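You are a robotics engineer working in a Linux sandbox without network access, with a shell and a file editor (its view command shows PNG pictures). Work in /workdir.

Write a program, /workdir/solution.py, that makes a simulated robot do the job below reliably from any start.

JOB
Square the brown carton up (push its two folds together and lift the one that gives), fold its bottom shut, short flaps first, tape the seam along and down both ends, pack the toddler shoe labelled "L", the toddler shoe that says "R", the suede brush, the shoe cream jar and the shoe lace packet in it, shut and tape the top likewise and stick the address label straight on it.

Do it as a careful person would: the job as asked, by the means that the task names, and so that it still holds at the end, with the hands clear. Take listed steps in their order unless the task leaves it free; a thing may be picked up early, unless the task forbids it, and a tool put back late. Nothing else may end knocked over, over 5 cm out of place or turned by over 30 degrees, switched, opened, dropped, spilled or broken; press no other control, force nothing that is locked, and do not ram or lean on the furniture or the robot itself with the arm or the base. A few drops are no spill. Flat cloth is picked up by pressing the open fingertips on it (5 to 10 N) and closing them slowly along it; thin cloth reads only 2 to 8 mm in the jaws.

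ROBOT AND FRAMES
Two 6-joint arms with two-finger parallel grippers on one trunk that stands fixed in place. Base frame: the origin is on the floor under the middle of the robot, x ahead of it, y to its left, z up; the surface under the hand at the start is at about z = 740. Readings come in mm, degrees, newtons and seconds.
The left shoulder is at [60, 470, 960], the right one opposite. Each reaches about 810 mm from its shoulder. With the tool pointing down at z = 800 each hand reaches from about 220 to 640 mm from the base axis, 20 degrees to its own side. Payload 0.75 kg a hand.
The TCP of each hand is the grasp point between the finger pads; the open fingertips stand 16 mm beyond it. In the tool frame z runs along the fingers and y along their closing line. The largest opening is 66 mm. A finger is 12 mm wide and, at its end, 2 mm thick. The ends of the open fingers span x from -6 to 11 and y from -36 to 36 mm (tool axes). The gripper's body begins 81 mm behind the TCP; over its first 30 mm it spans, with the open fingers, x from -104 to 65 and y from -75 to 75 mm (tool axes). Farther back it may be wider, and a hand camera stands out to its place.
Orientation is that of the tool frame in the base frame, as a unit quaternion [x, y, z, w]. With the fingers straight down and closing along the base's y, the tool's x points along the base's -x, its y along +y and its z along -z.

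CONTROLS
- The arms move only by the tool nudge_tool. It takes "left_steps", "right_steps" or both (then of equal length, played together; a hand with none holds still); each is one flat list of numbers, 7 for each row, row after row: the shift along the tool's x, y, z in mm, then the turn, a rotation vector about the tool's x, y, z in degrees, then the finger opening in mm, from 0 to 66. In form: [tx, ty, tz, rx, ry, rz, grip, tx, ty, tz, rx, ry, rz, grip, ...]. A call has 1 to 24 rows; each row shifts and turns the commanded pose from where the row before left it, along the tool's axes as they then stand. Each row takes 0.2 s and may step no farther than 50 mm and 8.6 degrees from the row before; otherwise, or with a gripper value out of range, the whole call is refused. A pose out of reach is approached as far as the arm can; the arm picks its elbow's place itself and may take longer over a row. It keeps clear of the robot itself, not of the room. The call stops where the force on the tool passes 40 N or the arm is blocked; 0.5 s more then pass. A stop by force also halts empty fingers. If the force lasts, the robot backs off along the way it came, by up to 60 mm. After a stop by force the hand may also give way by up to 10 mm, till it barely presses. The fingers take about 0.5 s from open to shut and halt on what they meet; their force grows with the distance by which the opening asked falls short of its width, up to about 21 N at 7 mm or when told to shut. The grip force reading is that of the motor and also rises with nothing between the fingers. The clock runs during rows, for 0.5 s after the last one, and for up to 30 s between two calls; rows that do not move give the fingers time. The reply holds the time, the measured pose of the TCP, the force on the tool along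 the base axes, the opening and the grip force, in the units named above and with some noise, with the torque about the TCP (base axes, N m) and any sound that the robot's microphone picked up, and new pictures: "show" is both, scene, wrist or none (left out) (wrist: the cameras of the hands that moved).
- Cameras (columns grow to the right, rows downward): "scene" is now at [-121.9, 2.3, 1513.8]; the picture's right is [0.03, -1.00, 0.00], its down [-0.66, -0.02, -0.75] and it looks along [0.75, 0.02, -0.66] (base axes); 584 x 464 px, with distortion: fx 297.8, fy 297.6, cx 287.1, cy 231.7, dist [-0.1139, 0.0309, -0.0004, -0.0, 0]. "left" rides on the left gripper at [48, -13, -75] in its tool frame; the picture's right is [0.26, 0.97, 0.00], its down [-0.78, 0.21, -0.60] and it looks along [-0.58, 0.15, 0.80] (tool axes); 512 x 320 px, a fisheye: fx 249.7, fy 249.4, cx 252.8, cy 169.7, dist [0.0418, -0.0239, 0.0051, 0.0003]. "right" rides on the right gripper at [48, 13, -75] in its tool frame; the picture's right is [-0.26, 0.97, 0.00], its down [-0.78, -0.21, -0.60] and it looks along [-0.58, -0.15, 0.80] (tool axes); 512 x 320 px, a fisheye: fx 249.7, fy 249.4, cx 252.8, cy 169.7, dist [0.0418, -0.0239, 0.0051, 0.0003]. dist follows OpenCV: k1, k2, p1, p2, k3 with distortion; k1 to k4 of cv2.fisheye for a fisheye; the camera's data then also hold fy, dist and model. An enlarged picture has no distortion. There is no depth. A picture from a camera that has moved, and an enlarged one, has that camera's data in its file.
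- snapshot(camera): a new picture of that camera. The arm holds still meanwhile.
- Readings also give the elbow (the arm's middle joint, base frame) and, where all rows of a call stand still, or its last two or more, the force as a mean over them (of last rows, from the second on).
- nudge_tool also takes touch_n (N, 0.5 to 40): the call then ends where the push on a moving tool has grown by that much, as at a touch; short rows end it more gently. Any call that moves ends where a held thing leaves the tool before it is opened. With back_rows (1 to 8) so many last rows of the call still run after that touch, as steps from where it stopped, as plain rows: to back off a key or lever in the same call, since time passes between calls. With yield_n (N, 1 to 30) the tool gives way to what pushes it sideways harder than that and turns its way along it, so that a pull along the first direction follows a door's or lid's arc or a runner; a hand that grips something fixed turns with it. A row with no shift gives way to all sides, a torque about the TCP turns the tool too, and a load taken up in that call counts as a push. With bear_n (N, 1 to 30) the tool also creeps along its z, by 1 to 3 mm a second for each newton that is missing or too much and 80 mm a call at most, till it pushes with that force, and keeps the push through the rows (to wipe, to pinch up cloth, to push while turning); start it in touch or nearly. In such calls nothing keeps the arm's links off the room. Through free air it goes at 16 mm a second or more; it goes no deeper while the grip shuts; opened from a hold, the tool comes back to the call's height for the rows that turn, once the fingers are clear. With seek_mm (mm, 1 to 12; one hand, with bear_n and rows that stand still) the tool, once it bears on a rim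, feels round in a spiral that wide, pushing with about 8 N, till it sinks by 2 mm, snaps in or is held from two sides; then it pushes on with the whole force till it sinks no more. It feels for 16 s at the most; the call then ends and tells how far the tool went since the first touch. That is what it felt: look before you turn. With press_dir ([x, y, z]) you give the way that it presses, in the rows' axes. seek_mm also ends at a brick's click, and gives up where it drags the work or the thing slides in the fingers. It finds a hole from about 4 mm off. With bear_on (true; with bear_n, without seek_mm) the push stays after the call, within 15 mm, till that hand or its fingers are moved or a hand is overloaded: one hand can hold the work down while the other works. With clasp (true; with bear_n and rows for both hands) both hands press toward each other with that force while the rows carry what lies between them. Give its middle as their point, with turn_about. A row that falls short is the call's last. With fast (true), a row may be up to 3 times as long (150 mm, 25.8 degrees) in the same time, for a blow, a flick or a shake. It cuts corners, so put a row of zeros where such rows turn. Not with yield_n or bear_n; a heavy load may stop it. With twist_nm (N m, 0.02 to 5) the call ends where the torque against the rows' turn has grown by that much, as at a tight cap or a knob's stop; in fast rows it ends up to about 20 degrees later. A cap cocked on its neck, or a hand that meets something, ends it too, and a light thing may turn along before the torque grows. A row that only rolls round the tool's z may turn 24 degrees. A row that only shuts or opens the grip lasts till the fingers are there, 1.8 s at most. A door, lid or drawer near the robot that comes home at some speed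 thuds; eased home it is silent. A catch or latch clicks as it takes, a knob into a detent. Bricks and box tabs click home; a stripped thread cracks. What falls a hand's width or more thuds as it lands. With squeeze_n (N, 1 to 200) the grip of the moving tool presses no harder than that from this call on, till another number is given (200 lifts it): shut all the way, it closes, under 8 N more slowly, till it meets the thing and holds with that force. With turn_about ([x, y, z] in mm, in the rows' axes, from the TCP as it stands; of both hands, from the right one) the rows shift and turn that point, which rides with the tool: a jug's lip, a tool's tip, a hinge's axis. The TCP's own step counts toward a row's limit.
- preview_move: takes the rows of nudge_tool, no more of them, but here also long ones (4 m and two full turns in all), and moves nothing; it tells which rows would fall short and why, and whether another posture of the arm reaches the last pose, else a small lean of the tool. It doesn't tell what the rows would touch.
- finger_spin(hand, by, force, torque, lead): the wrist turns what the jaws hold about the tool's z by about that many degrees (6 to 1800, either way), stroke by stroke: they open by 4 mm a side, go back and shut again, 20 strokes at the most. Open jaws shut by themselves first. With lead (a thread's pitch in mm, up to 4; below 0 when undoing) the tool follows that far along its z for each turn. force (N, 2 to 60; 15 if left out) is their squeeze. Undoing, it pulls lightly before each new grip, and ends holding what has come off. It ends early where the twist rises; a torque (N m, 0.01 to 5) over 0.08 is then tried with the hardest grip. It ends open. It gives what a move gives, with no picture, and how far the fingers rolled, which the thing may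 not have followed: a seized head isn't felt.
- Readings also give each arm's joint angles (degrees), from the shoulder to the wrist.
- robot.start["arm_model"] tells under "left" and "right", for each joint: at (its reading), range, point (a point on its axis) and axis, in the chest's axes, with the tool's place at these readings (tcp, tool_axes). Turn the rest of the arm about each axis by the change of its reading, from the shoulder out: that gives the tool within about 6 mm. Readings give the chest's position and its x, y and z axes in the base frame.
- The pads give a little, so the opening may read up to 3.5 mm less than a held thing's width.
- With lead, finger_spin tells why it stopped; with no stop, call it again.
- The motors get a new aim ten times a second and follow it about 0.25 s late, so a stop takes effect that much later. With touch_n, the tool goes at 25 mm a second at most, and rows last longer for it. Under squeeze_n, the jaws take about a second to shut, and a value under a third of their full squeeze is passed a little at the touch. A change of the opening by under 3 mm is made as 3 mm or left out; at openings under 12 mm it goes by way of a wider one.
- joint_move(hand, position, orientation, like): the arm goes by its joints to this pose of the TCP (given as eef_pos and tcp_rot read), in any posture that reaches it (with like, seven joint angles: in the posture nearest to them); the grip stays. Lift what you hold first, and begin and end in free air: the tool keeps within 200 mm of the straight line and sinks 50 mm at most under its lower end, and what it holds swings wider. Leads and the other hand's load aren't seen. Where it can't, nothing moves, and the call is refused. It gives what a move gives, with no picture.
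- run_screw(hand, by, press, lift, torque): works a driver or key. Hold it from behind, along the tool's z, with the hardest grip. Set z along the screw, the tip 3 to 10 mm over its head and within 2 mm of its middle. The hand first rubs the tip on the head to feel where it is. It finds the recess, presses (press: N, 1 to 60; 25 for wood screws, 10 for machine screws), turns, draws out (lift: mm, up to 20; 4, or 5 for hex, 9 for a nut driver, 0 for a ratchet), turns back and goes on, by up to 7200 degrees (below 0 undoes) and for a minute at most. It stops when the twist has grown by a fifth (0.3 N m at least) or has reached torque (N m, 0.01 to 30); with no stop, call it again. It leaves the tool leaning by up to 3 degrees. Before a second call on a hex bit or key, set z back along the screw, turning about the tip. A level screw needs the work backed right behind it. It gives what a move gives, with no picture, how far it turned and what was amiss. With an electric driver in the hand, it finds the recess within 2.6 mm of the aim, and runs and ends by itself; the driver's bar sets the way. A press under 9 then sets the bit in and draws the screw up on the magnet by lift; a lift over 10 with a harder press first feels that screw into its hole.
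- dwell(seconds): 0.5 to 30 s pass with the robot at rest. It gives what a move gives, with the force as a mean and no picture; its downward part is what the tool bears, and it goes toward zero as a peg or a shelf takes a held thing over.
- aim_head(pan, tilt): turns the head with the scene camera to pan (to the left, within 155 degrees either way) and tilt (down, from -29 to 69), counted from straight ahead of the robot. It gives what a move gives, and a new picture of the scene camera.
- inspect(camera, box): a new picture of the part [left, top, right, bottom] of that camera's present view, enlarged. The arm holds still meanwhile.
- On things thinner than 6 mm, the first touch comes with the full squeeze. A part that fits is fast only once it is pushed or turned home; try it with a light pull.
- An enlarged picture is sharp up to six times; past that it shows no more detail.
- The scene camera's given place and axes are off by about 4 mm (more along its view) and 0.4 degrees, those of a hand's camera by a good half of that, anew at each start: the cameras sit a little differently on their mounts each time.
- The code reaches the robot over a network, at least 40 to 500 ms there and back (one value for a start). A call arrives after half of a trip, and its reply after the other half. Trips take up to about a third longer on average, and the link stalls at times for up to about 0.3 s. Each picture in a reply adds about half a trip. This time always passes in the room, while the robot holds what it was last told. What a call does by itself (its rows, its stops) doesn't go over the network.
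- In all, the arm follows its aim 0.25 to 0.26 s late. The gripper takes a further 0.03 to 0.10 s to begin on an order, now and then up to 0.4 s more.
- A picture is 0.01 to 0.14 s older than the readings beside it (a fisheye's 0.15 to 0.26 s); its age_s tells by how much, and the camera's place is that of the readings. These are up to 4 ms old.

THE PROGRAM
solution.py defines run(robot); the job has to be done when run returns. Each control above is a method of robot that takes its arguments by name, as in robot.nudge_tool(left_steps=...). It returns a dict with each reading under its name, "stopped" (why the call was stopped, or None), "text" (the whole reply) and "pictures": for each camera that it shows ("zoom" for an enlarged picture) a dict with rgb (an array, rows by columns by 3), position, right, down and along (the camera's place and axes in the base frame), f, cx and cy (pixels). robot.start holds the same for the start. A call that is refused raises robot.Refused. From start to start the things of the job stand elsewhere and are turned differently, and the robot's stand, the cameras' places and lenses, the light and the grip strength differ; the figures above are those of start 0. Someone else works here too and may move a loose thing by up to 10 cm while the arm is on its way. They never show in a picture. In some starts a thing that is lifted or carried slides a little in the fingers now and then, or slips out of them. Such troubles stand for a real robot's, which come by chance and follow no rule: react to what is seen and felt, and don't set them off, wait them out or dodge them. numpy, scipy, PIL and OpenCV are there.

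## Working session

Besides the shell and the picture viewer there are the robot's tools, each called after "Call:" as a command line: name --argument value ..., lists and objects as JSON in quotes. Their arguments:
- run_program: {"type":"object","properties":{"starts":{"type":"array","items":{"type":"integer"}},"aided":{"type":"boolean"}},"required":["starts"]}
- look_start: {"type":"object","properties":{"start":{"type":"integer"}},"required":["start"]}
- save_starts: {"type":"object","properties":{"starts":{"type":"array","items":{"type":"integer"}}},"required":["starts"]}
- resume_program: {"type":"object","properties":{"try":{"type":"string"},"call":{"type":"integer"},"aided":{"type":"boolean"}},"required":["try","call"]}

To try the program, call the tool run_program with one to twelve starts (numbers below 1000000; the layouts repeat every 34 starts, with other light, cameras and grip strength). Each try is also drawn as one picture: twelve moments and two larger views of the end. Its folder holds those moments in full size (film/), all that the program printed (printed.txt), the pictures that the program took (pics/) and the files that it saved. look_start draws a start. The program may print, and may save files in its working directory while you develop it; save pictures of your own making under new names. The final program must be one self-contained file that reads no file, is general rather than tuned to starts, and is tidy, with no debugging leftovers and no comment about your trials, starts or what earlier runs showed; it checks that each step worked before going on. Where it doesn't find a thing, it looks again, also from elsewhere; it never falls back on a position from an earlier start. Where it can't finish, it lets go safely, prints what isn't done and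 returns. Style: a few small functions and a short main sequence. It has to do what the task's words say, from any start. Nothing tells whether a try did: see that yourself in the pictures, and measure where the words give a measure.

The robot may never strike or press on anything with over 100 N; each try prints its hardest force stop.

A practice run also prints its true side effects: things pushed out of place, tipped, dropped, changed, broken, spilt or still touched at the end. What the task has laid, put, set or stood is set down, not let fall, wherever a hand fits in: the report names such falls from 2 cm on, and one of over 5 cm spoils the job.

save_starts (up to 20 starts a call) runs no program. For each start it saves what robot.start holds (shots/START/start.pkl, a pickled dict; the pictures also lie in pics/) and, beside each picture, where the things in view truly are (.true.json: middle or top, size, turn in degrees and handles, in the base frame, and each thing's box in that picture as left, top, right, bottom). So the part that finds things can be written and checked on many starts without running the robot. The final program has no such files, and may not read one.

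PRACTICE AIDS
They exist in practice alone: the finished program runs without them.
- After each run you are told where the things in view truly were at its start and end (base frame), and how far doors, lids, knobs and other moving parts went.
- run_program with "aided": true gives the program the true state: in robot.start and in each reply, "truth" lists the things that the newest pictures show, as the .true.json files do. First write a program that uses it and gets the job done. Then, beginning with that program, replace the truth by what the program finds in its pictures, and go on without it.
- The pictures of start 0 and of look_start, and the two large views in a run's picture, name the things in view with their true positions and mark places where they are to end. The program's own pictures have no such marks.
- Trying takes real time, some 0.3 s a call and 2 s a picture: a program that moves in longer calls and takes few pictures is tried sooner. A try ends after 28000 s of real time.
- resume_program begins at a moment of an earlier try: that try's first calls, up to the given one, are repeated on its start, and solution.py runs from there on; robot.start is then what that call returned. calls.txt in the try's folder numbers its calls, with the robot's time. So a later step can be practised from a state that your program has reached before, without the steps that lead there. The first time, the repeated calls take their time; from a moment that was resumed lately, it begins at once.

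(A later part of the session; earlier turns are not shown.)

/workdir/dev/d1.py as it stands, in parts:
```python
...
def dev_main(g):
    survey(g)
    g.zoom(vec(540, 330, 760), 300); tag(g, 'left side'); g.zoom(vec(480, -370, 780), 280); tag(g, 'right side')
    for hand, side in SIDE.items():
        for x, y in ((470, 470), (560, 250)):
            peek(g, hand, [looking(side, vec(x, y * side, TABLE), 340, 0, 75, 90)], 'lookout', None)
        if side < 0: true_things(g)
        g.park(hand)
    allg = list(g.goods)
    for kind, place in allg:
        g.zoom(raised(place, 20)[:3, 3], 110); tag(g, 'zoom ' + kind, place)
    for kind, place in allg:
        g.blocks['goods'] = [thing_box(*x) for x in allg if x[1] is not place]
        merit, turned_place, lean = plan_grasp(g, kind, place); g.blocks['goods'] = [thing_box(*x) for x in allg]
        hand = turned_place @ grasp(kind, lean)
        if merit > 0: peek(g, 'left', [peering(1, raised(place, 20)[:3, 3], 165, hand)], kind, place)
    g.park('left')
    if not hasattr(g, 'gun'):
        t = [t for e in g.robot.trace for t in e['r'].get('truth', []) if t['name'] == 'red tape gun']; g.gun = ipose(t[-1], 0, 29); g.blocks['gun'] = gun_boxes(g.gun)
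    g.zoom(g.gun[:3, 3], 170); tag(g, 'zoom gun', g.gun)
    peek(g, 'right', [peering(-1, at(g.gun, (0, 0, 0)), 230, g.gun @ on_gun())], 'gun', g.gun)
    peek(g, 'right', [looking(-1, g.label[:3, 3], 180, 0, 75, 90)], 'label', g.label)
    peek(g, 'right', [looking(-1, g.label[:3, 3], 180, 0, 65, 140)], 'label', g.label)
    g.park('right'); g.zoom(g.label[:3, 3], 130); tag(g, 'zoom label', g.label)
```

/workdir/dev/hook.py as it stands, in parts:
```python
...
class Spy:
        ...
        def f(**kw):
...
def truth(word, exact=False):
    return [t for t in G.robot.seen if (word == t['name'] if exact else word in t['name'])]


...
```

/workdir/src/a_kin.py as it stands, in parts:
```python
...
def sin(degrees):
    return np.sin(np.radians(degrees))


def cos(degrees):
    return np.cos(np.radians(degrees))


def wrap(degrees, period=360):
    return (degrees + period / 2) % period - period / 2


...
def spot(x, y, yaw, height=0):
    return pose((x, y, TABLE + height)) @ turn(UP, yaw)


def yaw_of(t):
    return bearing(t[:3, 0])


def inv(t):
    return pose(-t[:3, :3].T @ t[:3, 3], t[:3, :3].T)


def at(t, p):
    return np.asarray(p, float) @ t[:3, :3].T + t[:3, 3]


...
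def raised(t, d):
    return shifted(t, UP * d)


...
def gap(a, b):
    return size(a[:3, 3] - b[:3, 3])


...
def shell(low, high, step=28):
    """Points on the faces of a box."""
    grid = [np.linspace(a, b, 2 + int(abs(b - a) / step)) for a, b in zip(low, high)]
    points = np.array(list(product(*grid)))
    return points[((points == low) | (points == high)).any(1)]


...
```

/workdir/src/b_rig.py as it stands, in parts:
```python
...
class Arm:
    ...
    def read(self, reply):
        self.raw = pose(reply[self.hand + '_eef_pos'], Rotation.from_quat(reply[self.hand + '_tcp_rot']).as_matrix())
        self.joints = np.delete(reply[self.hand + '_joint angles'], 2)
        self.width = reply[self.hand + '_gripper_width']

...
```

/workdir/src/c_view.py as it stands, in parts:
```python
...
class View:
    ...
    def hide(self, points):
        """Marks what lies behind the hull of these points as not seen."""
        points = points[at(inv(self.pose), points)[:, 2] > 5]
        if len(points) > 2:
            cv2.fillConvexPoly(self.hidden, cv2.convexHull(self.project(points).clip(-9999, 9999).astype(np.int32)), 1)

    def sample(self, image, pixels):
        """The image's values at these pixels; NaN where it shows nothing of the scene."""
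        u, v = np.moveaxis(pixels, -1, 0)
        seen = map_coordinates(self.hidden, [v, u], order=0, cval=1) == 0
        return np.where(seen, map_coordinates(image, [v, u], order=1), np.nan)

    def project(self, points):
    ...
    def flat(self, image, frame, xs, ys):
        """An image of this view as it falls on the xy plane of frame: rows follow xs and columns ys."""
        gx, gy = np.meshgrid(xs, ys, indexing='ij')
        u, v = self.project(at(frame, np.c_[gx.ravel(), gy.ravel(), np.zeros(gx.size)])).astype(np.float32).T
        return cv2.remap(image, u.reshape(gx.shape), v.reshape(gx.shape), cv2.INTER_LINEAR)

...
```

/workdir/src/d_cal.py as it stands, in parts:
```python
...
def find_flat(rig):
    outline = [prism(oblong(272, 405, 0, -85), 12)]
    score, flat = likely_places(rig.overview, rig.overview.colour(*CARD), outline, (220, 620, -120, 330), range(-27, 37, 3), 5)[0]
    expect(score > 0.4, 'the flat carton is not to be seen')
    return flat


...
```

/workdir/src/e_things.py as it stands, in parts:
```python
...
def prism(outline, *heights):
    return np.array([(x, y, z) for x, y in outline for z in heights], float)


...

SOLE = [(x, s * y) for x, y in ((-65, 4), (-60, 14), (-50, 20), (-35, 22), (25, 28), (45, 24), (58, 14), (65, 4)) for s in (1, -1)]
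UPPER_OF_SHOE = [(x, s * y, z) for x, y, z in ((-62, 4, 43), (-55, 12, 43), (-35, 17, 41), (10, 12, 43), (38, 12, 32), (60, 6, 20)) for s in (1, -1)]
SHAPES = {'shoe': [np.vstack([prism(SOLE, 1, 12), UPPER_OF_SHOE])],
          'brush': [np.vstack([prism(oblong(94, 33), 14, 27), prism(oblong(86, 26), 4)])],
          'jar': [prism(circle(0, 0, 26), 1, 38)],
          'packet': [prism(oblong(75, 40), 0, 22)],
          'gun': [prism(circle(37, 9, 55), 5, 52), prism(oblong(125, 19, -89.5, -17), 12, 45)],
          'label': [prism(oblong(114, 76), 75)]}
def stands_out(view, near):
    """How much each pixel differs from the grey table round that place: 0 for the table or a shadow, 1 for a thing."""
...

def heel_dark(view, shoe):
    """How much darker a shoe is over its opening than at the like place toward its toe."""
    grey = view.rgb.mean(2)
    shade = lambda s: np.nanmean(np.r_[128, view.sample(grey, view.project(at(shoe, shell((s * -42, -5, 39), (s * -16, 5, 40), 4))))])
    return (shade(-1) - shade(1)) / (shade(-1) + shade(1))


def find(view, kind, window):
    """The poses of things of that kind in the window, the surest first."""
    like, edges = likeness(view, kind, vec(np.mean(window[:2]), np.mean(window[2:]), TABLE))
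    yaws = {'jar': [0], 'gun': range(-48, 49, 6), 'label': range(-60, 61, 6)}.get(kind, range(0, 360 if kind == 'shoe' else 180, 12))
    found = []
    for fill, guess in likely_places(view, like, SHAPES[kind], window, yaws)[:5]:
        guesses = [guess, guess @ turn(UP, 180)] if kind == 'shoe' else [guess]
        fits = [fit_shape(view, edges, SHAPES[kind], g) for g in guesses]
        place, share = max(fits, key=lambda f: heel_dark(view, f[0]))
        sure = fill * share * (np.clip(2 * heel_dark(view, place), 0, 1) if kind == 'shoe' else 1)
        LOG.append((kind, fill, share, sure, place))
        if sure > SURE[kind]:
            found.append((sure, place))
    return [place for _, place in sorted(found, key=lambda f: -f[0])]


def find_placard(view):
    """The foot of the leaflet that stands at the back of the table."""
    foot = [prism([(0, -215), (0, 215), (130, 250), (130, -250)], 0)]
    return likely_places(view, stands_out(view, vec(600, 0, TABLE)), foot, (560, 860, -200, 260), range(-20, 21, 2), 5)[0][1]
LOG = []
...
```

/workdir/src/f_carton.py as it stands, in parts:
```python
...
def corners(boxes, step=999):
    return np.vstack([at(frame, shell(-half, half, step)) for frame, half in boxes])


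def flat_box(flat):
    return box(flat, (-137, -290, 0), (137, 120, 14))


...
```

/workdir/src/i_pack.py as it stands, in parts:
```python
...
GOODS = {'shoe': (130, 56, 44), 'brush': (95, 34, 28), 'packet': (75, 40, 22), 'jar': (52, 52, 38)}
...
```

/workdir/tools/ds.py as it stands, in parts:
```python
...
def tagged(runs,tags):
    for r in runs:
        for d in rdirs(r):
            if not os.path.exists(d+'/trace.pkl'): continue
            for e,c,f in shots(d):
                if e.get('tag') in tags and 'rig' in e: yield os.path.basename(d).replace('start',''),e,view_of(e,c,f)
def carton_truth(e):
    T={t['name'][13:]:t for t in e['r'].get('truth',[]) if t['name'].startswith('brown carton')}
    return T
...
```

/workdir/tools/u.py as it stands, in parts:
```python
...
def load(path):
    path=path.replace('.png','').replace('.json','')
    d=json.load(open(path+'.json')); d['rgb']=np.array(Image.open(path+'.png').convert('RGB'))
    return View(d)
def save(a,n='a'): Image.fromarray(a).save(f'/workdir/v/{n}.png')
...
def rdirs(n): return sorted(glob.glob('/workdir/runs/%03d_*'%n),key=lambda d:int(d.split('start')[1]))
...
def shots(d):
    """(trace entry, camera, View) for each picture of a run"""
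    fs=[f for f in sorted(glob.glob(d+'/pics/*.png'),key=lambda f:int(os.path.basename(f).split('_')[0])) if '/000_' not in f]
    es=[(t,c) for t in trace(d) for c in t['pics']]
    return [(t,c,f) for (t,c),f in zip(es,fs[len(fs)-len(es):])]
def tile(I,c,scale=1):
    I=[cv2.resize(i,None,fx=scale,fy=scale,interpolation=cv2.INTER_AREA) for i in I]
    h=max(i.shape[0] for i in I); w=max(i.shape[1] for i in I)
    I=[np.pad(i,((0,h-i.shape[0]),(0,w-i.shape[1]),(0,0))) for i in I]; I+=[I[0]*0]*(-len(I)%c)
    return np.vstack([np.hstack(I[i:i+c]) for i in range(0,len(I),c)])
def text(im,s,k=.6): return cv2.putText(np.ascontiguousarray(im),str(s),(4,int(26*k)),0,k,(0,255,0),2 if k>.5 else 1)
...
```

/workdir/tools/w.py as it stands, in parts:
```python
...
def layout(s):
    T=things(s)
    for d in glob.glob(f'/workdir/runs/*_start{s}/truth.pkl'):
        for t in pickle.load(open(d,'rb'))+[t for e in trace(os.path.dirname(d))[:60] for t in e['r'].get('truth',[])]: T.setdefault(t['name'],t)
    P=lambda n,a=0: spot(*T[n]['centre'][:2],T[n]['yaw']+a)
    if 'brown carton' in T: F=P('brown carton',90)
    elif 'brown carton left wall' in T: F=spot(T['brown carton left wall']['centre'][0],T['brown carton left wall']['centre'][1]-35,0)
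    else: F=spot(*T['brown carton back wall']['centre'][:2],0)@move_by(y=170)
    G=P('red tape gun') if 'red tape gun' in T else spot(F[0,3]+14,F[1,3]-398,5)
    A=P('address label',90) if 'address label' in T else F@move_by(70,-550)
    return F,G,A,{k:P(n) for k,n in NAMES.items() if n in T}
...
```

View /workdir/v/a.png

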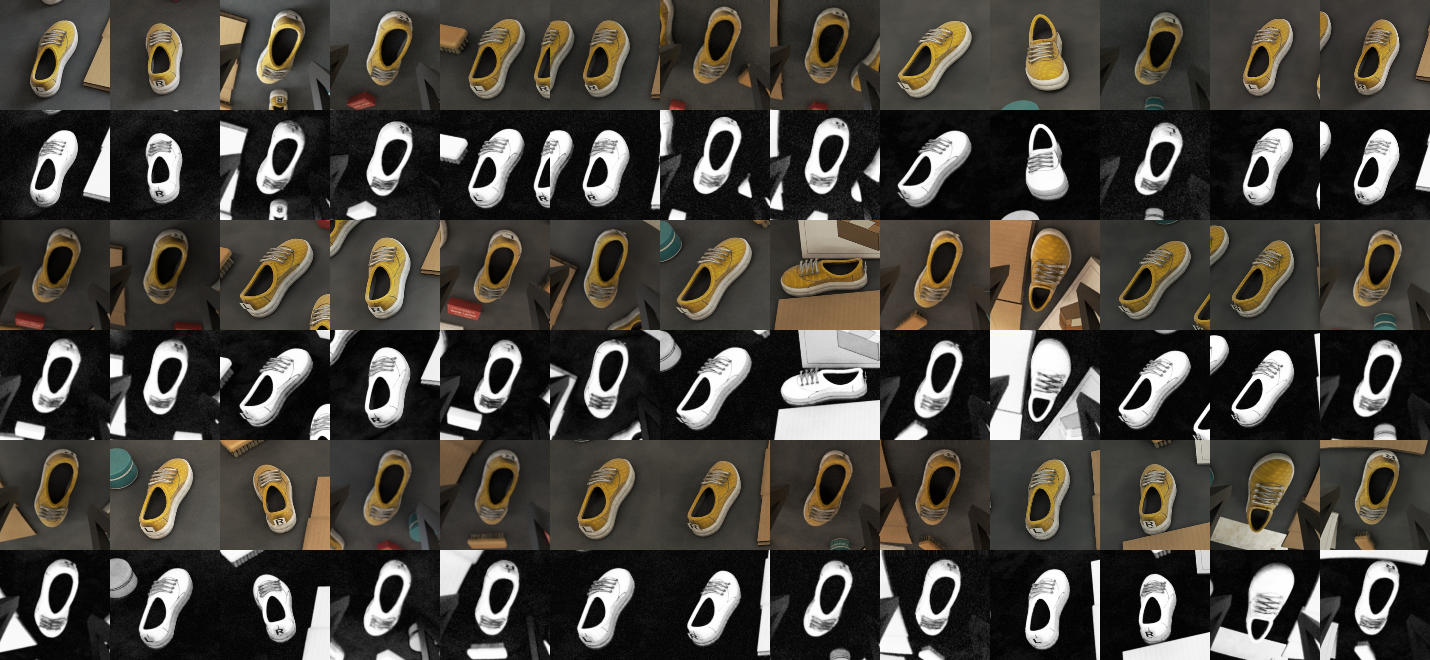

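```bash
cd /workdir && cat > tools/c11.py <<'E'
exec(open('/workdir/tools/ds.py').read())
from scipy.optimize import least_squares
D=[];H=[]
dirs=np.array([(cos(a),sin(a)) for a in range(0,360,15)])
for name,e,v in tagged([77],['shoe','zoom shoe']):
    t=e['guess']; a=stands_out(v,t[:3,3])
    m=(a>0.4).astype(np.uint8); u=v.project(at(t,(38,0,22)))[0].astype(int)
    n,l=cv2.connectedComponents(m); m0=(l==l[u[1],u[0]]).astype(np.uint8); m=m0.copy()
    cs=cv2.findContours(m,cv2.RETR_EXTERNAL,cv2.CHAIN_APPROX_NONE)[0]; cv2.drawContours(m,cs,-1,1,-1)
    ar=cv2.contourArea(cv2.convexHull(v.project(at(t,SHAPES['shoe'][0])).astype(np.float32)))
    if not 0.7<m.sum()/ar<1.3: print(name,'skip',m.sum()/ar); continue
    P=np.argwhere(m)[:,::-1]; D.append((v,t,(P@dirs.T).max(0),v.f[0]/gap(v.pose,t)))
    xs=np.arange(-70,40.);ys=np.arange(-30,31.)
    H.append([v.flat((m-m0).astype(np.float32),raised(t,z),xs,ys) for z in (32,36,40,44)])
V0=np.array([(-65,4,6),(-60,14,6),(-50,20,6),(-35,22,6),(25,28,6),(45,24,6),(58,14,6),(65,4,6),(-62,4,43),(-55,12,43),(-35,17,41),(10,12,45),(38,12,32),(60,6,20)],float)
def body(V): 
    W=np.vstack([V,V*(1,-1,1)]); s=W[W[:,2]<10.0]
    return np.vstack([prism(np.vstack([V[:8,:2],V[:8,:2]*(1,-1)]),1,12),V[8:],V[8:]*(1,-1,1)])
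def res(x):
    V=x.reshape(-1,3); B=body(V)
    return np.concatenate([((v.project(at(t,B))@dirs.T).max(0)-s)/k for v,t,s,k in D]+[0.5*(x-V0.ravel())])
print('before',abs(res(V0.ravel())).mean())
r=least_squares(res,V0.ravel(),loss='soft_l1',f_scale=1.5,diff_step=1e-2,max_nfev=30); print('after',abs(r.fun).mean()); print(r.x.reshape(-1,3).round().astype(int).tolist())
H=np.mean(H,0)
for z,h in zip((32,36,40,44),H):
    p=np.argwhere(h>0.7)+(-70,-30); print(z,len(p),p.min(0),p.max(0),(h>0.9).sum(),(h>.1).sum())
E
python3 tools/c11.py
```

```text
077_19 skip 13.345367374939615
077_28 skip 12.201025710446649
077_28 skip 12.71704282434002
077_29 skip 3.1626471638592313
077_36 skip 13.061467757964426
077_65 skip 1.9236653507331782
before 3.5827867162599043
after 2.0091774933716335
[[-62, 3, 6], [-59, 10, 6], [-49, 18, 6], [-34, 21, 6], [24, 26, 6], [44, 23, 6], [60, 17, 6], [63, 3, 6], [-69, 5, 42], [-63, 13, 35], [-36, 21, 32], [9, 15, 45], [39, 24, 27], [61, 7, 29]]
32 962 [-48 -12] [ 2 12] 750 1830
36 934 [-51 -12] [ 0 10] 748 1749
40 869 [-54 -12] [-3  8] 673 1717
44 771 [-56 -12] [-6  6] 566 1715
```

```bash
cd /workdir && python3 - <<'E'
p='src/e_things.py'; s=open(p).read()
s=s.replace("""SOLE = [(x, s * y) for x, y in ((-65, 4), (-60, 14), (-50, 20), (-35, 22), (25, 28), (45, 24), (58, 14), (65, 4)) for s in (1, -1)]
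UPPER_OF_SHOE = [(x, s * y, z) for x, y, z in ((-62, 4, 43), (-55, 12, 43), (-35, 17, 41), (10, 12, 43), (38, 12, 32), (60, 6, 20)) for s in (1, -1)]
""","""SOLE = [(x, s * y) for x, y in ((-63, 3), (-59, 11), (-49, 18), (-34, 21), (24, 26), (44, 23), (59, 16), (64, 3)) for s in (1, -1)]
UPPER_OF_SHOE = [(x, s * y, z) for x, y, z in ((-67, 5, 42), (-62, 13, 37), (-36, 20, 34), (9, 15, 45), (39, 23, 27), (61, 7, 28)) for s in (1, -1)]
""")
s=s.replace('''def heel_dark(view, shoe):
    """How much darker a shoe is over its opening than at the like place toward its toe."""
    grey = view.rgb.mean(2)
    shade = lambda s: np.nanmean(np.r_[128, view.sample(grey, view.project(at(shoe, shell((s * -42, -5, 39), (s * -16, 5, 40), 4))))])
    return (shade(-1) - shade(1)) / (shade(-1) + shade(1))
''','''def hollowness(view, like, shoe):
    """How much less the image shows of a shoe over its opening than on its toe cap."""
    mean = lambda low, high: np.nanmean(np.r_[0.5, view.sample(like, view.project(at(shoe, shell(low, high, 4))))])
    return max(0, mean((28, -8, 28), (44, 8, 29)) - mean((-42, -5, 37), (-10, 5, 38)))
''')
s=s.replace("key=lambda f: heel_dark(view, f[0]))","key=lambda f: hollowness(view, like, f[0]))")
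s=s.replace("(np.clip(2 * heel_dark(view, place), 0, 1) if kind == 'shoe' else 1)","(1.5 * hollowness(view, like, place) if kind == 'shoe' else 1)")
open(p,'w').write(s)
E
python3 tools/c9.py shoe; python3 tools/c9.py shoe,brush,jar,packet,gun,label zoom
```

```text
077_8 shoe [-4.8  -1.63 -1.52] [0.5  0.77 0.31]
shoe 19 mean [-0.9   0.16 -0.02  0.48  0.78  0.28] sd [1.78 1.76 1.81] maxabs [4.8  3.99 3.88] min [0.41 0.57 0.14]
077_6 brush [ 3.83 -5.46  0.85] [0.56 0.62 0.35]
077_6 label [41.75  4.9  87.16] [0.75 0.55 0.41]
077_17 gun [-20.68   2.49   0.95] [0.52 0.45 0.23]
077_19 jar [ 5.32 -2.79  0.45] [0.76 1.   0.76]
077_28 gun [-19.87   1.08   1.13] [0.45 0.51 0.23]
077_29 jar [ 0.63 -6.44  0.26] [0.8  0.81 0.64]
shoe 20 mean [ 0.54 -0.43 -0.25  0.55  0.74  0.46] sd [1.52 1.54 2.45] maxabs [3.9  3.34 3.37] min [0.32 0.46 0.12]
brush 10 mean [ 0.45 -0.7  -0.02  0.71  0.72  0.51] sd [2.21 1.72 0.89] maxabs [3.83 5.46 1.87] min [0.56 0.57 0.35]
jar 10 mean [ 0.97 -0.93 -0.01  0.76  0.93  0.71] sd [2.7  2.66 0.32] maxabs [5.32 6.44 0.47] min [0.71 0.81 0.61]
packet 10 mean [-0.08 -0.32 -0.02  0.89  1.    0.89] sd [1.06 1.88 0.38] maxabs [2.12 3.88 0.63] min [0.88 1.   0.88]
gun 10 mean [-3.97  0.71  0.35  0.56  0.8   0.46] sd [8.21 1.73 0.52] maxabs [20.68  3.19  1.13] min [0.32 0.45 0.23]
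label 10 mean [3.22 0.12 8.56 0.94 0.92 0.88] sd [12.92  2.   26.2 ] maxabs [41.75  4.9  87.16] min [0.73 0.55 0.41]
```

View /workdir/v/a.png

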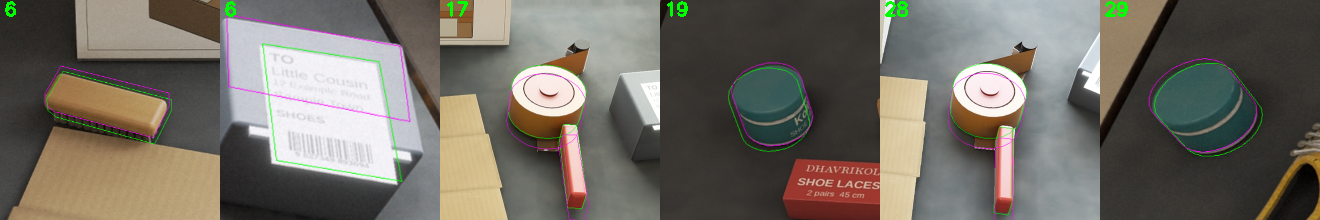

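```bash
cd /workdir && sed -i "s/'label': range(-60, 61, 6)/'label': range(-45, 46, 5)/" src/e_things.py && cat > tools/c12.py <<'E'
exec(open('/workdir/tools/ds.py').read())
from collections import defaultdict
np.set_printoptions(precision=2)
A=defaultdict(list); J=[]
ALL=list(tagged([77],['left side','right side','lookout','shoe','brush','jar','packet','gun','label']+['zoom '+k for k in SHAPES]))
T=defaultdict(list); F={}
for name,e,v in ALL:
    if e['tag'].startswith('zoom'): t=e['guess']; T[name,e['tag'][5:]].append(spot(t[0,3],t[1,3],yaw_of(t)))
for d in rdirs(77):
    t=[t for t in pickle.load(open(d+'/truth.pkl','rb')) if t['name']=='brown carton'][0]
    o=[(e,f) for e,c,f in shots(d)][0]; v=load(o[1]); Fl=spot(*t['centre'][:2],t['yaw']+90); v.hide(corners([flat_box(Fl)]))
    F[os.path.basename(d).replace('start','')]=Fl,find_placard(v)
for name,e,v in ALL:
    tag=e['tag']
    if tag not in sys.argv[1].split(','): continue
    v.hide(corners([flat_box(F[name][0])])); v.hide(at(F[name][1],shell((10,-205,10),(60,205,290),300)))
    if e['guess'] is not None: x,y=e['guess'][:2,3]; win=(x-120,x+120,y-120,y+120); right=tag in('gun','label')
    else:
        right=tag=='right side' or 'right' in e['pics']; win=(300,700,-650,-100) if right else (250,850,0,650)
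    for k in (('gun','label') if right else GOODS):
        LOG.clear(); t0=time.time(); P=find(v,k,win); dt=time.time()-t0
        ts=T[name,k]
        for _,fill,share,sure,p in LOG:
            true=min(gap(p,t) for t in ts)<25
            A[tag,k,true].append((fill,share,sure,dt))
            if (not true and sure>0.2) or (true and sure<0.25):
                print(name,tag,k,true,'%.2f %.2f %.2f'%(fill,share,sure),int(min(gap(p,t) for t in ts)))
                im=v.rgb.copy(); im[v.hidden>0]//=2
                for part in SHAPES[k]: cv2.polylines(im,[cv2.convexHull(v.project(at(p,part)).astype(np.int32))],True,(255,0,255),1)
                u=v.project(at(p,np.vstack(SHAPES[k]).mean(0)))[0]; r=int(v.f[0]/gap(v.pose,p)*(100 if k!='gun' else 170))
                J.append(text(cv2.resize(cv2.getRectSubPix(im,(2*r,2*r),(float(u[0]),float(u[1]))),(150,150)),name[4:]+k[:2]+str(true)[0]+' %.2f'%sure,.45))
        if 'side' in tag:
            for t in ts:
                if not any(gap(l[4],t)<25 for l in LOG): print(name,tag,k,'MISS',t[:2,3])
for k in sorted(A): a=np.array(A[k]); print(k,len(a),a.min(0),np.median(a,0),a.max(0))
if J: save(tile(J[:54],9))
E
python3 tools/c12.py "left side,right side,lookout"
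```

```text
Traceback (most recent call last):
  File "/workdir/tools/c12.py", line 10, in <module>
    t=[t for t in pickle.load(open(d+'/truth.pkl','rb')) if t['name']=='brown carton'][0]
      ~~~~~~~~~~~~~~~~~~~~~~~~~~~~~~~~~~~~~~~~~~~~~~~~~~~~~~~~~~~~~~~~~~~~~~~~~~~~~~~~^^^
IndexError: list index out of range
```

```bash
cd /workdir && python3 - <<'E'
s=open('tools/c12.py').read()
s=s.replace("""    t=[t for t in pickle.load(open(d+'/truth.pkl','rb')) if t['name']=='brown carton'][0]
    o=[(e,f) for e,c,f in shots(d)][0]; v=load(o[1]); Fl=spot(*t['centre'][:2],t['yaw']+90);""","""    o=[(e,f) for e,c,f in shots(d)][0]; v=load(o[1]); Fl=find_flat(type('R',(),{'overview':v}));""")
open('tools/c12.py','w').write(s)
E
python3 tools/c12.py "left side,right side,lookout"
```

```text
077_6 left side brush False 0.45 0.74 0.33 83
077_6 left side brush False 0.39 0.53 0.21 196
077_6 left side packet True 0.17 0.29 0.05 21
077_6 left side jar False 0.48 0.44 0.21 28
077_6 left side jar True 0.25 0.92 0.23 4
077_6 left side jar True 0.21 0.08 0.02 14
077_6 right side label False 0.75 0.52 0.39 34
077_6 right side label MISS [ 557. -560.]
077_6 lookout shoe True 0.58 0.50 0.22 4
077_6 lookout shoe True 0.31 0.34 0.00 13
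077_6 lookout brush False 0.48 0.42 0.20 183
077_6 lookout brush False 0.39 0.56 0.22 264
077_6 lookout brush False 0.36 0.61 0.22 91
077_6 lookout packet True 0.22 0.44 0.10 5
077_6 lookout jar True 0.35 0.61 0.21 1
077_6 lookout jar True 0.28 0.64 0.18 1
077_6 lookout jar True 0.13 0.03 0.00 15
077_6 lookout brush False 0.49 0.44 0.22 195
077_6 lookout brush False 0.34 0.64 0.22 120
077_6 lookout brush False 0.31 0.68 0.21 84
077_6 lookout packet True 0.41 0.55 0.22 7
077_6 lookout packet True 0.17 0.38 0.06 24
077_6 lookout packet True 0.16 0.38 0.06 23
077_6 lookout jar True 0.28 0.86 0.24 1
077_6 lookout jar True 0.24 0.86 0.20 1
077_6 lookout jar True 0.22 0.39 0.09 12
077_6 lookout label True 0.41 0.19 0.08 18
077_6 lookout label False 0.60 0.76 0.46 270
077_8 left side brush False 0.44 0.55 0.24 103
077_8 left side brush False 0.42 0.50 0.21 210
077_8 left side packet True 0.20 0.29 0.06 24
077_8 left side packet True 0.16 0.33 0.05 24
077_8 left side jar False 0.52 0.50 0.26 39
077_8 left side jar True 0.19 0.17 0.03 11
077_8 right side label False 0.59 0.36 0.21 171
077_8 lookout shoe True 0.41 0.50 0.21 4
077_8 lookout shoe True 0.36 0.44 0.14 6
077_8 lookout brush False 0.53 0.40 0.21 110
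077_8 lookout brush False 0.48 0.62 0.30 199
077_8 lookout packet True 0.17 0.32 0.06 16
077_8 lookout jar True 0.38 0.60 0.23 2
077_8 lookout jar True 0.24 0.31 0.07 13
077_8 lookout jar True 0.23 0.31 0.07 18
077_8 lookout brush False 0.55 0.51 0.28 187
077_8 lookout brush False 0.47 0.52 0.24 210
077_8 lookout brush False 0.33 0.65 0.21 481
077_8 lookout packet True 0.32 0.48 0.15 15
077_8 lookout packet True 0.14 0.38 0.05 22
077_8 lookout packet True 0.14 0.32 0.04 21
077_8 lookout gun True 0.54 0.38 0.21 15
077_17 left side brush False 0.55 0.44 0.24 271
077_17 left side brush False 0.46 0.66 0.30 83
077_17 left side brush False 0.44 0.52 0.23 227
077_17 left side packet True 0.35 0.40 0.14 22
077_17 left side packet True 0.35 0.45 0.16 12
077_17 left side packet True 0.19 0.41 0.08 23
077_17 left side packet True 0.16 0.40 0.06 23
077_17 left side jar False 0.50 0.50 0.25 37
077_17 left side jar True 0.17 0.14 0.02 14
077_17 right side gun True 0.49 0.49 0.24 22
077_17 right side label True 0.73 0.30 0.22 13
077_17 right side label False 0.71 0.30 0.21 145
077_17 right side label False 0.45 0.71 0.32 283
077_17 lookout shoe True 0.49 0.45 0.07 11
077_17 lookout packet True 0.15 0.12 0.02 16
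077_17 lookout jar False 0.43 0.53 0.23 38
077_17 lookout brush False 0.49 0.64 0.32 85
077_17 lookout brush False 0.41 0.57 0.23 102
077_17 lookout packet True 0.33 0.29 0.10 24
077_17 lookout gun True 0.47 0.30 0.14 16
077_17 lookout gun False 0.51 0.40 0.20 27
077_17 lookout label False 0.48 0.43 0.21 240
077_19 left side brush False 0.37 0.76 0.28 133
077_19 left side packet True 0.17 0.29 0.05 20
077_19 left side jar False 0.48 0.44 0.21 36
077_19 left side jar True 0.23 0.08 0.02 17
077_19 right side label False 0.58 0.36 0.21 288
077_19 lookout shoe True 0.43 0.39 0.14 2
077_19 lookout shoe True 0.41 0.30 0.02 17
077_19 lookout brush False 0.56 0.59 0.33 265
077_19 lookout brush False 0.54 0.59 0.32 260
077_19 lookout brush False 0.45 0.61 0.28 31
077_19 lookout brush True 0.37 0.66 0.25 4
077_19 lookout packet True 0.42 0.31 0.13 20
077_19 lookout packet True 0.13 0.36 0.05 18
077_19 lookout jar True 0.28 0.65 0.18 7
077_19 lookout jar True 0.17 0.79 0.13 6
077_19 lookout jar True 0.16 0.65 0.10 7
077_19 lookout shoe False 0.51 0.56 0.21 286
077_19 lookout brush False 0.54 0.63 0.34 394
077_19 lookout packet True 0.39 0.45 0.18 19
077_19 lookout packet True 0.35 0.40 0.14 19
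077_19 lookout packet True 0.15 0.38 0.06 20
077_19 lookout jar True 0.28 0.33 0.09 15
077_19 lookout jar True 0.24 0.94 0.23 2
077_19 lookout jar True 0.21 0.33 0.07 4
077_19 lookout label False 0.53 0.39 0.21 273
077_19 lookout label False 0.71 0.74 0.53 406
077_28 left side packet True 0.34 0.40 0.14 21
077_28 left side packet True 0.18 0.29 0.05 24
077_28 left side jar False 0.47 0.50 0.23 30
077_28 left side jar True 0.22 0.89 0.19 3
077_28 left side jar True 0.18 0.19 0.04 8
077_28 right side gun True 0.44 0.50 0.22 18
077_28 right side label False 0.73 0.70 0.51 45
077_28 lookout brush False 0.48 0.48 0.23 93
077_28 lookout packet True 0.17 0.52 0.09 24
077_28 lookout packet True 0.16 0.31 0.05 23
077_28 lookout jar True 0.35 0.31 0.11 3
077_28 lookout jar True 0.10 0.47 0.05 3
077_28 lookout shoe True 0.23 0.67 0.19 6
077_28 lookout packet True 0.24 0.24 0.06 13
077_28 lookout label False 0.75 0.62 0.46 247
077_29 left side jar False 0.46 0.44 0.20 34
077_29 left side jar True 0.29 0.75 0.22 3
077_29 right side label False 0.56 0.45 0.25 355
077_29 lookout shoe True 0.42 0.39 0.13 5
077_29 lookout shoe True 0.29 0.93 0.17 2
077_29 lookout brush False 0.51 0.52 0.27 186
077_29 lookout brush True 0.35 0.60 0.21 18
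077_29 lookout packet True 0.33 0.63 0.21 5
077_29 lookout jar True 0.24 1.00 0.24 2
077_29 lookout jar True 0.21 1.00 0.21 2
077_29 lookout shoe True 0.26 0.52 0.18 3
077_29 lookout brush False 0.50 0.44 0.22 176
077_29 lookout brush False 0.40 0.52 0.21 131
077_29 lookout brush False 0.32 0.66 0.21 301
077_29 lookout label False 0.55 0.61 0.33 388
077_29 lookout label False 0.48 0.68 0.33 292
077_36 left side packet True 0.23 0.33 0.08 22
077_36 left side jar False 0.45 0.50 0.23 30
077_36 left side jar True 0.18 0.11 0.02 14
077_36 right side label False 0.47 0.60 0.28 368
077_36 right side label False 0.44 0.61 0.27 160
077_36 lookout shoe True 0.38 0.58 0.00 7
077_36 lookout brush False 0.45 0.61 0.27 265
077_36 lookout packet True 0.31 0.38 0.12 17
077_36 lookout packet True 0.13 0.33 0.04 4
077_36 lookout packet True 0.13 0.33 0.04 24
077_36 lookout jar True 0.26 0.75 0.19 4
077_36 lookout jar True 0.23 0.78 0.18 5
077_36 lookout brush False 0.41 0.53 0.22 224
077_36 lookout brush True 0.35 0.50 0.18 21
077_36 lookout packet True 0.36 0.38 0.14 22
077_36 lookout packet True 0.14 0.33 0.05 23
077_36 lookout jar True 0.15 0.83 0.13 1
077_36 lookout gun True 0.55 0.44 0.24 18
077_36 lookout label False 0.46 0.65 0.30 353
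077_36 lookout label True 0.35 0.62 0.22 2
077_48 left side packet True 0.38 0.50 0.19 12
077_48 left side packet True 0.36 0.43 0.15 13
077_48 left side packet True 0.25 0.31 0.08 22
077_48 left side jar False 0.44 0.47 0.21 31
077_48 left side jar True 0.26 0.83 0.22 2
077_48 right side label False 0.70 0.50 0.35 32
077_48 right side label False 0.58 0.65 0.37 328
077_48 right side label False 0.57 0.46 0.26 206
077_48 right side label MISS [ 511. -450.]
077_48 lookout shoe True 0.47 0.50 0.16 3
077_48 lookout shoe True 0.34 0.42 0.00 6
077_48 lookout brush False 0.53 0.58 0.31 137
077_48 lookout brush False 0.47 0.66 0.31 279
077_48 lookout packet True 0.29 0.27 0.08 23
077_48 lookout jar True 0.54 0.36 0.19 17
077_48 lookout jar True 0.19 0.31 0.06 17
077_48 lookout jar True 0.19 0.67 0.12 1
077_48 lookout brush False 0.38 0.64 0.24 202
077_48 lookout packet True 0.13 0.08 0.01 14
077_48 lookout jar True 0.25 0.69 0.18 0
077_48 lookout jar True 0.10 0.65 0.07 1
077_48 lookout label False 0.36 0.57 0.20 229
077_48 lookout gun True 0.44 0.30 0.13 20
077_48 lookout label False 0.45 0.57 0.25 291
077_54 left side brush False 0.51 0.53 0.27 154
077_54 left side packet True 0.39 0.43 0.17 21
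077_54 left side packet True 0.26 0.48 0.13 23
077_54 left side jar False 0.53 0.50 0.26 35
077_54 left side jar True 0.23 0.75 0.17 2
077_54 left side jar True 0.19 0.08 0.02 21
077_54 lookout shoe True 0.44 0.47 0.23 3
077_54 lookout shoe True 0.37 0.53 0.20 2
077_54 lookout brush False 0.55 0.59 0.32 231
077_54 lookout brush False 0.46 0.62 0.29 172
077_54 lookout brush False 0.43 0.61 0.26 171
077_54 lookout jar True 0.51 0.44 0.23 22
077_54 lookout jar True 0.18 0.33 0.06 23
077_54 lookout jar True 0.18 0.94 0.17 2
077_54 lookout shoe True 0.29 0.73 0.14 0
077_54 lookout gun True 0.50 0.29 0.15 22
077_54 lookout label False 0.39 0.57 0.22 310
077_54 lookout label False 0.61 0.85 0.52 390
077_65 left side brush True 0.39 0.53 0.21 21
077_65 left side packet True 0.37 0.43 0.16 15
077_65 left side packet True 0.36 0.48 0.17 11
077_65 left side packet True 0.24 0.31 0.07 24
077_65 left side jar False 0.43 0.47 0.21 25
077_65 left side jar True 0.29 0.50 0.15 2
077_65 left side jar True 0.22 0.14 0.03 11
077_65 right side gun True 0.48 0.40 0.19 19
077_65 right side label False 0.56 0.68 0.38 45
077_65 lookout brush False 0.47 0.57 0.26 321
077_65 lookout packet True 0.29 0.39 0.11 21
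077_65 lookout packet True 0.27 0.31 0.08 22
077_65 lookout jar True 0.10 0.42 0.04 2
077_65 lookout jar True 0.08 0.28 0.02 1
077_65 lookout brush False 0.51 0.47 0.24 155
077_65 lookout brush False 0.39 0.51 0.20 107
077_65 lookout brush False 0.35 0.68 0.24 156
077_65 lookout jar True 0.23 0.28 0.06 21
077_65 lookout jar True 0.17 0.06 0.01 14
077_65 lookout gun True 0.48 0.44 0.21 21
077_65 lookout label False 0.56 0.62 0.35 37
077_65 lookout label False 0.31 0.65 0.20 218
077_65 lookout label False 0.63 0.77 0.48 275
('left side', 'brush', False) 39 [0.29 0.   0.   0.08] [0.45 0.36 0.16 0.1 ] [0.55 0.76 0.33 0.12]
('left side', 'brush', True) 11 [0.39 0.53 0.21 0.08] [0.74 0.71 0.53 0.1 ] [0.81 0.96 0.72 0.12]
('left side', 'jar', False) 12 [0.19 0.06 0.01 0.07] [0.46 0.47 0.21 0.08] [0.53 0.5  0.26 0.1 ]
('left side', 'jar', True) 28 [0.17 0.08 0.02 0.07] [0.3  0.79 0.24 0.08] [0.8 1.  0.8 0.1]
('left side', 'packet', False) 22 [0.1  0.08 0.01 0.08] [0.26 0.29 0.07 0.09] [0.42 0.43 0.16 0.11]
('left side', 'packet', True) 28 [0.16 0.29 0.05 0.08] [0.36 0.43 0.16 0.1 ] [0.94 1.   0.94 0.11]
('left side', 'shoe', False) 30 [0.23 0.   0.   0.14] [0.37 0.19 0.   0.16] [0.54 0.69 0.16 0.19]
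('left side', 'shoe', True) 20 [0.43 0.58 0.35 0.14] [0.58 0.76 0.5  0.16] [0.61 0.95 0.67 0.19]
('lookout', 'brush', False) 81 [0.22 0.14 0.06 0.06] [0.39 0.45 0.18 0.07] [0.58 0.68 0.34 0.09]
('lookout', 'brush', True) 19 [0.35 0.5  0.18 0.06] [0.61 0.91 0.59 0.07] [0.83 1.   0.83 0.09]
('lookout', 'gun', False) 86 [0.04 0.   0.   0.11] [0.11 0.12 0.01 0.12] [0.58 0.4  0.2  0.14]
('lookout', 'gun', True) 13 [0.44 0.29 0.13 0.12] [0.51 0.72 0.35 0.13] [0.67 0.96 0.63 0.14]
('lookout', 'jar', False) 31 [0.06 0.   0.   0.06] [0.09 0.14 0.01 0.06] [0.44 0.65 0.23 0.08]
('lookout', 'jar', True) 49 [0.08 0.03 0.   0.05] [0.26 0.69 0.19 0.07] [0.81 1.06 0.78 0.08]
('lookout', 'label', False) 84 [0.17 0.   0.   0.05] [0.37 0.27 0.1  0.06] [0.75 0.85 0.53 0.07]
('lookout', 'label', True) 16 [0.35 0.19 0.08 0.05] [0.78 0.91 0.76 0.06] [1.18 1.   1.18 0.07]
('lookout', 'packet', False) 60 [0.07 0.   0.   0.06] [0.14 0.26 0.04 0.07] [0.41 0.67 0.17 0.09]
('lookout', 'packet', True) 40 [0.13 0.08 0.01 0.06] [0.32 0.39 0.12 0.07] [0.89 1.03 0.88 0.09]
('lookout', 'shoe', False) 70 [0.18 0.02 0.   0.11] [0.31 0.29 0.02 0.12] [0.61 0.74 0.21 0.16]
('lookout', 'shoe', True) 30 [0.23 0.3  0.   0.11] [0.43 0.57 0.22 0.12] [0.59 0.93 0.52 0.16]
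('right side', 'gun', False) 39 [0.06 0.05 0.01 0.12] [0.14 0.16 0.02 0.16] [0.35 0.36 0.08 0.17]
('right side', 'gun', True) 10 [0.37 0.4  0.19 0.12] [0.5  0.86 0.42 0.16] [0.79 0.91 0.69 0.17]
('right side', 'label', False) 42 [0.33 0.02 0.01 0.06] [0.54 0.3  0.16 0.06] [0.75 0.71 0.51 0.08]
('right side', 'label', True) 8 [0.63 0.3  0.22 0.06] [0.86 0.98 0.74 0.07] [1.12 1.   1.12 0.08]
```

```bash
cd /workdir && python3 - <<'E'
s=open('tools/c12.py').read()
a=s.index("        for _,fill,share,sure,p in LOG:"); b=s.index("for k in sorted(A)")
s=s[:a]+'''        L=sorted(LOG,key=lambda l:-l[3]); used=[]
        for _,fill,share,sure,p in L:
            if any(gap(p,u)<45 for u in used): continue
            used.append(p); d=min(gap(p,t) for t in ts); true=d<(10 if e['guess'] is not None else 25)
            own=e['guess'] is None or gap(p,e['guess'])<60 and tag.split()[-1]==k
            if true and not own: continue
            A[tag if e['guess'] is None else 'zoom' if 'zoom' in tag else 'close',k,'own' if true else 'near' if d<60 else 'false'].append(sure)
            if (not true and sure>0.33) or (true and sure<0.3):
                im=v.rgb.copy(); im[v.hidden>0]//=2
                for part in SHAPES[k]: cv2.polylines(im,[cv2.convexHull(v.project(at(p,part)).astype(np.int32))],True,(255,0,255),1)
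                u=v.project(at(p,np.vstack(SHAPES[k]).mean(0)))[0]; r=int(v.f[0]/gap(v.pose,p)*(100 if k!='gun' else 170))
                J.append(text(cv2.resize(cv2.getRectSubPix(im,(2*r,2*r),(float(u[0]),float(u[1]))),(150,150)),name[4:]+k[:2]+str(true)[0]+' %.2f'%sure,.45))
for k in sorted(A): a=np.sort(A[k]); print(k,len(a),a[:5] if k[2]=='own' else a[-4:])
if J: save(tile(J[:45],9))
'''
open('tools/c12.py','w').write(s)
E
python3 tools/c12.py "left side,right side,shoe,brush,jar,packet,gun,label"
```

```text
('close', 'brush', 'false') 123 [0.21 0.21 0.21 0.22]
('close', 'brush', 'near') 11 [0.12 0.15 0.16 0.16]
('close', 'brush', 'own') 6 [0.76 0.81 0.83 0.83 0.83]
('close', 'gun', 'false') 129 [0.06 0.09 0.1  0.11]
('close', 'gun', 'near') 6 [0.05 0.08 0.09 0.24]
('close', 'gun', 'own') 9 [0.5  0.53 0.56 0.62 0.62]
('close', 'jar', 'false') 63 [0.02 0.02 0.03 0.04]
('close', 'jar', 'near') 4 [0.   0.   0.   0.03]
('close', 'jar', 'own') 9 [0.46 0.55 0.62 0.7  0.73]
('close', 'label', 'false') 119 [0.17 0.18 0.21 0.22]
('close', 'label', 'near') 8 [0.11 0.16 0.18 0.21]
('close', 'packet', 'false') 125 [0.03 0.04 0.04 0.04]
('close', 'packet', 'near') 9 [0.03 0.04 0.13 0.16]
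('close', 'packet', 'own') 8 [0.84 0.87 0.89 0.9  0.92]
('close', 'shoe', 'false') 114 [0.12 0.13 0.17 0.19]
('close', 'shoe', 'near') 42 [0.08 0.09 0.09 0.14]
('close', 'shoe', 'own') 19 [0.15 0.21 0.25 0.25 0.25]
('left side', 'brush', 'false') 32 [0.27 0.28 0.3  0.33]
('left side', 'brush', 'own') 10 [0.47 0.48 0.49 0.51 0.53]
('left side', 'jar', 'own') 10 [0.48 0.6  0.61 0.64 0.64]
('left side', 'packet', 'false') 1 [0.01]
('left side', 'packet', 'own') 10 [0.17 0.86 0.88 0.9  0.9 ]
('left side', 'shoe', 'false') 28 [0.1  0.11 0.11 0.16]
('left side', 'shoe', 'near') 2 [0.06 0.09]
('left side', 'shoe', 'own') 20 [0.35 0.39 0.39 0.41 0.43]
('right side', 'gun', 'false') 39 [0.07 0.07 0.08 0.08]
('right side', 'gun', 'own') 10 [0.19 0.22 0.24 0.31 0.39]
('right side', 'label', 'false') 36 [0.27 0.28 0.32 0.37]
('right side', 'label', 'near') 4 [0.16 0.35 0.38 0.39]
('right side', 'label', 'own') 8 [0.22 0.32 0.62 0.66 0.82]
```

```bash
cd /workdir && python3 - <<'E'
p='src/e_things.py'; s=open(p).read()
a=s.index("def hollowness"); b=s.index("def find(view")
s=s[:a]+'''def hollowness(view, shoe):
    """How much darker a shoe is in its opening than round its middle."""
    red = lambda low, high: np.nanmedian(np.r_[128, view.sample(view.rgb[..., 0] + 5.0, view.project(at(shoe, shell(low, high, 4))))])
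    return max(0, 1 - red((-42, -5, 37), (-10, 5, 38)) / red((8, -14, 30), (44, 14, 31)))


'''+s[b:]
s=s.replace("hollowness(view, like, f[0])","hollowness(view, f[0])").replace("1.5 * hollowness(view, like, place)","2 * hollowness(view, place) ** 2")
open(p,'w').write(s)
E
sed -i "s/gap(p,e\['guess'\])<60/size((p-e['guess'])[:2,3])<60/" tools/c12.py
python3 tools/c12.py "left side,shoe,brush,jar,packet,label,zoom shoe,zoom brush,lookout" | grep -e shoe -e "close', 'label"
```

```text
('close', 'label', 'false') 74 [0.16 0.16 0.17 0.18]
('close', 'label', 'near') 8 [0.11 0.16 0.18 0.21]
('close', 'label', 'own') 17 [0.58 0.73 0.77 0.78 0.79]
('close', 'shoe', 'false') 116 [0.08 0.1  0.12 0.14]
('close', 'shoe', 'near') 40 [0.07 0.07 0.09 0.09]
('close', 'shoe', 'own') 19 [0.38 0.41 0.44 0.45 0.47]
('left side', 'shoe', 'false') 28 [0.06 0.06 0.09 0.09]
('left side', 'shoe', 'near') 2 [0.   0.07]
('left side', 'shoe', 'own') 20 [0.45 0.46 0.46 0.47 0.49]
('lookout', 'shoe', 'false') 56 [0.05 0.05 0.07 0.08]
('lookout', 'shoe', 'near') 10 [0.04 0.07 0.08 0.09]
('lookout', 'shoe', 'own') 29 [0.   0.   0.   0.   0.02]
('zoom', 'shoe', 'false') 78 [0.07 0.07 0.07 0.1 ]
('zoom', 'shoe', 'near') 31 [0.05 0.06 0.06 0.06]
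('zoom', 'shoe', 'own') 20 [0.4  0.44 0.46 0.48 0.48]
```

```bash
cd /workdir && cat > /tmp/a.py <<'E'
exec(open('/workdir/tools/ds.py').read())
np.set_printoptions(precision=2); J=[]
for name,e,v in tagged([77],['label']):
    t=e['guess']; x,y=t[:2,3]; LOG.clear(); P=find(v,'label',(x-120,x+120,y-120,y+120)); best=max(LOG,key=lambda l:l[3]); p=best[4]
    print(name,at(inv(t),p[:3,3])[:2],round(wrap(yaw_of(p)-yaw_of(t)),1),np.array(best[1:4]))
    im=v.rgb.copy(); im[v.hidden>0]//=2
    cv2.polylines(im,[cv2.convexHull(v.project(at(p,SHAPES['label'][0])).astype(np.int32))],True,(255,0,255),1); J.append(text(im,name))
save(tile(J[:12],4,.7))
E
python3 /tmp/a.py
```

```text
077_6 [18.47  3.12] 5.7 [0.52 0.34 0.18]
077_6 [26.32  8.57] 11.5 [0.63 0.25 0.16]
077_8 [-0.43 -0.77] 0.1 [1.05 1.   1.05]
077_8 [-0.45 -0.56] -0.1 [1.24 1.   1.24]
077_17 [1.48 2.23] 0.3 [0.84 0.92 0.77]
077_17 [0.44 2.26] -0.3 [1.02 1.   1.02]
077_19 [ 30.35 -21.43] -0.2 [0.44 0.48 0.21]
077_19 [ 4.64 -0.74] -0.8 [0.69 0.84 0.58]
077_28 [2.59 0.92] -0.3 [0.88 1.   0.88]
077_28 [2.34 0.74] -0.3 [1.21 1.   1.21]
077_29 [-2.17  1.94] -0.0 [1.13 1.   1.13]
077_29 [-2.92  1.41] 0.5 [1.27 1.   1.27]
077_36 [3.19 1.42] -0.5 [0.91 1.   0.91]
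077_36 [4.33 0.98] -0.7 [0.91 0.85 0.78]
077_48 [-2.24  0.07] -0.0 [1.06 1.   1.06]
077_48 [-2.57  0.25] -0.2 [1.11 1.   1.11]
077_54 [ 3.46 -0.  ] 0.1 [0.83 0.88 0.73]
077_54 [ 2.61 -0.11] -0.1 [0.88 0.9  0.79]
077_65 [ 0.13 -1.17] 0.4 [0.97 1.   0.97]
077_65 [ 1.63 -1.16] 0.3 [1.02 0.92 0.94]
```

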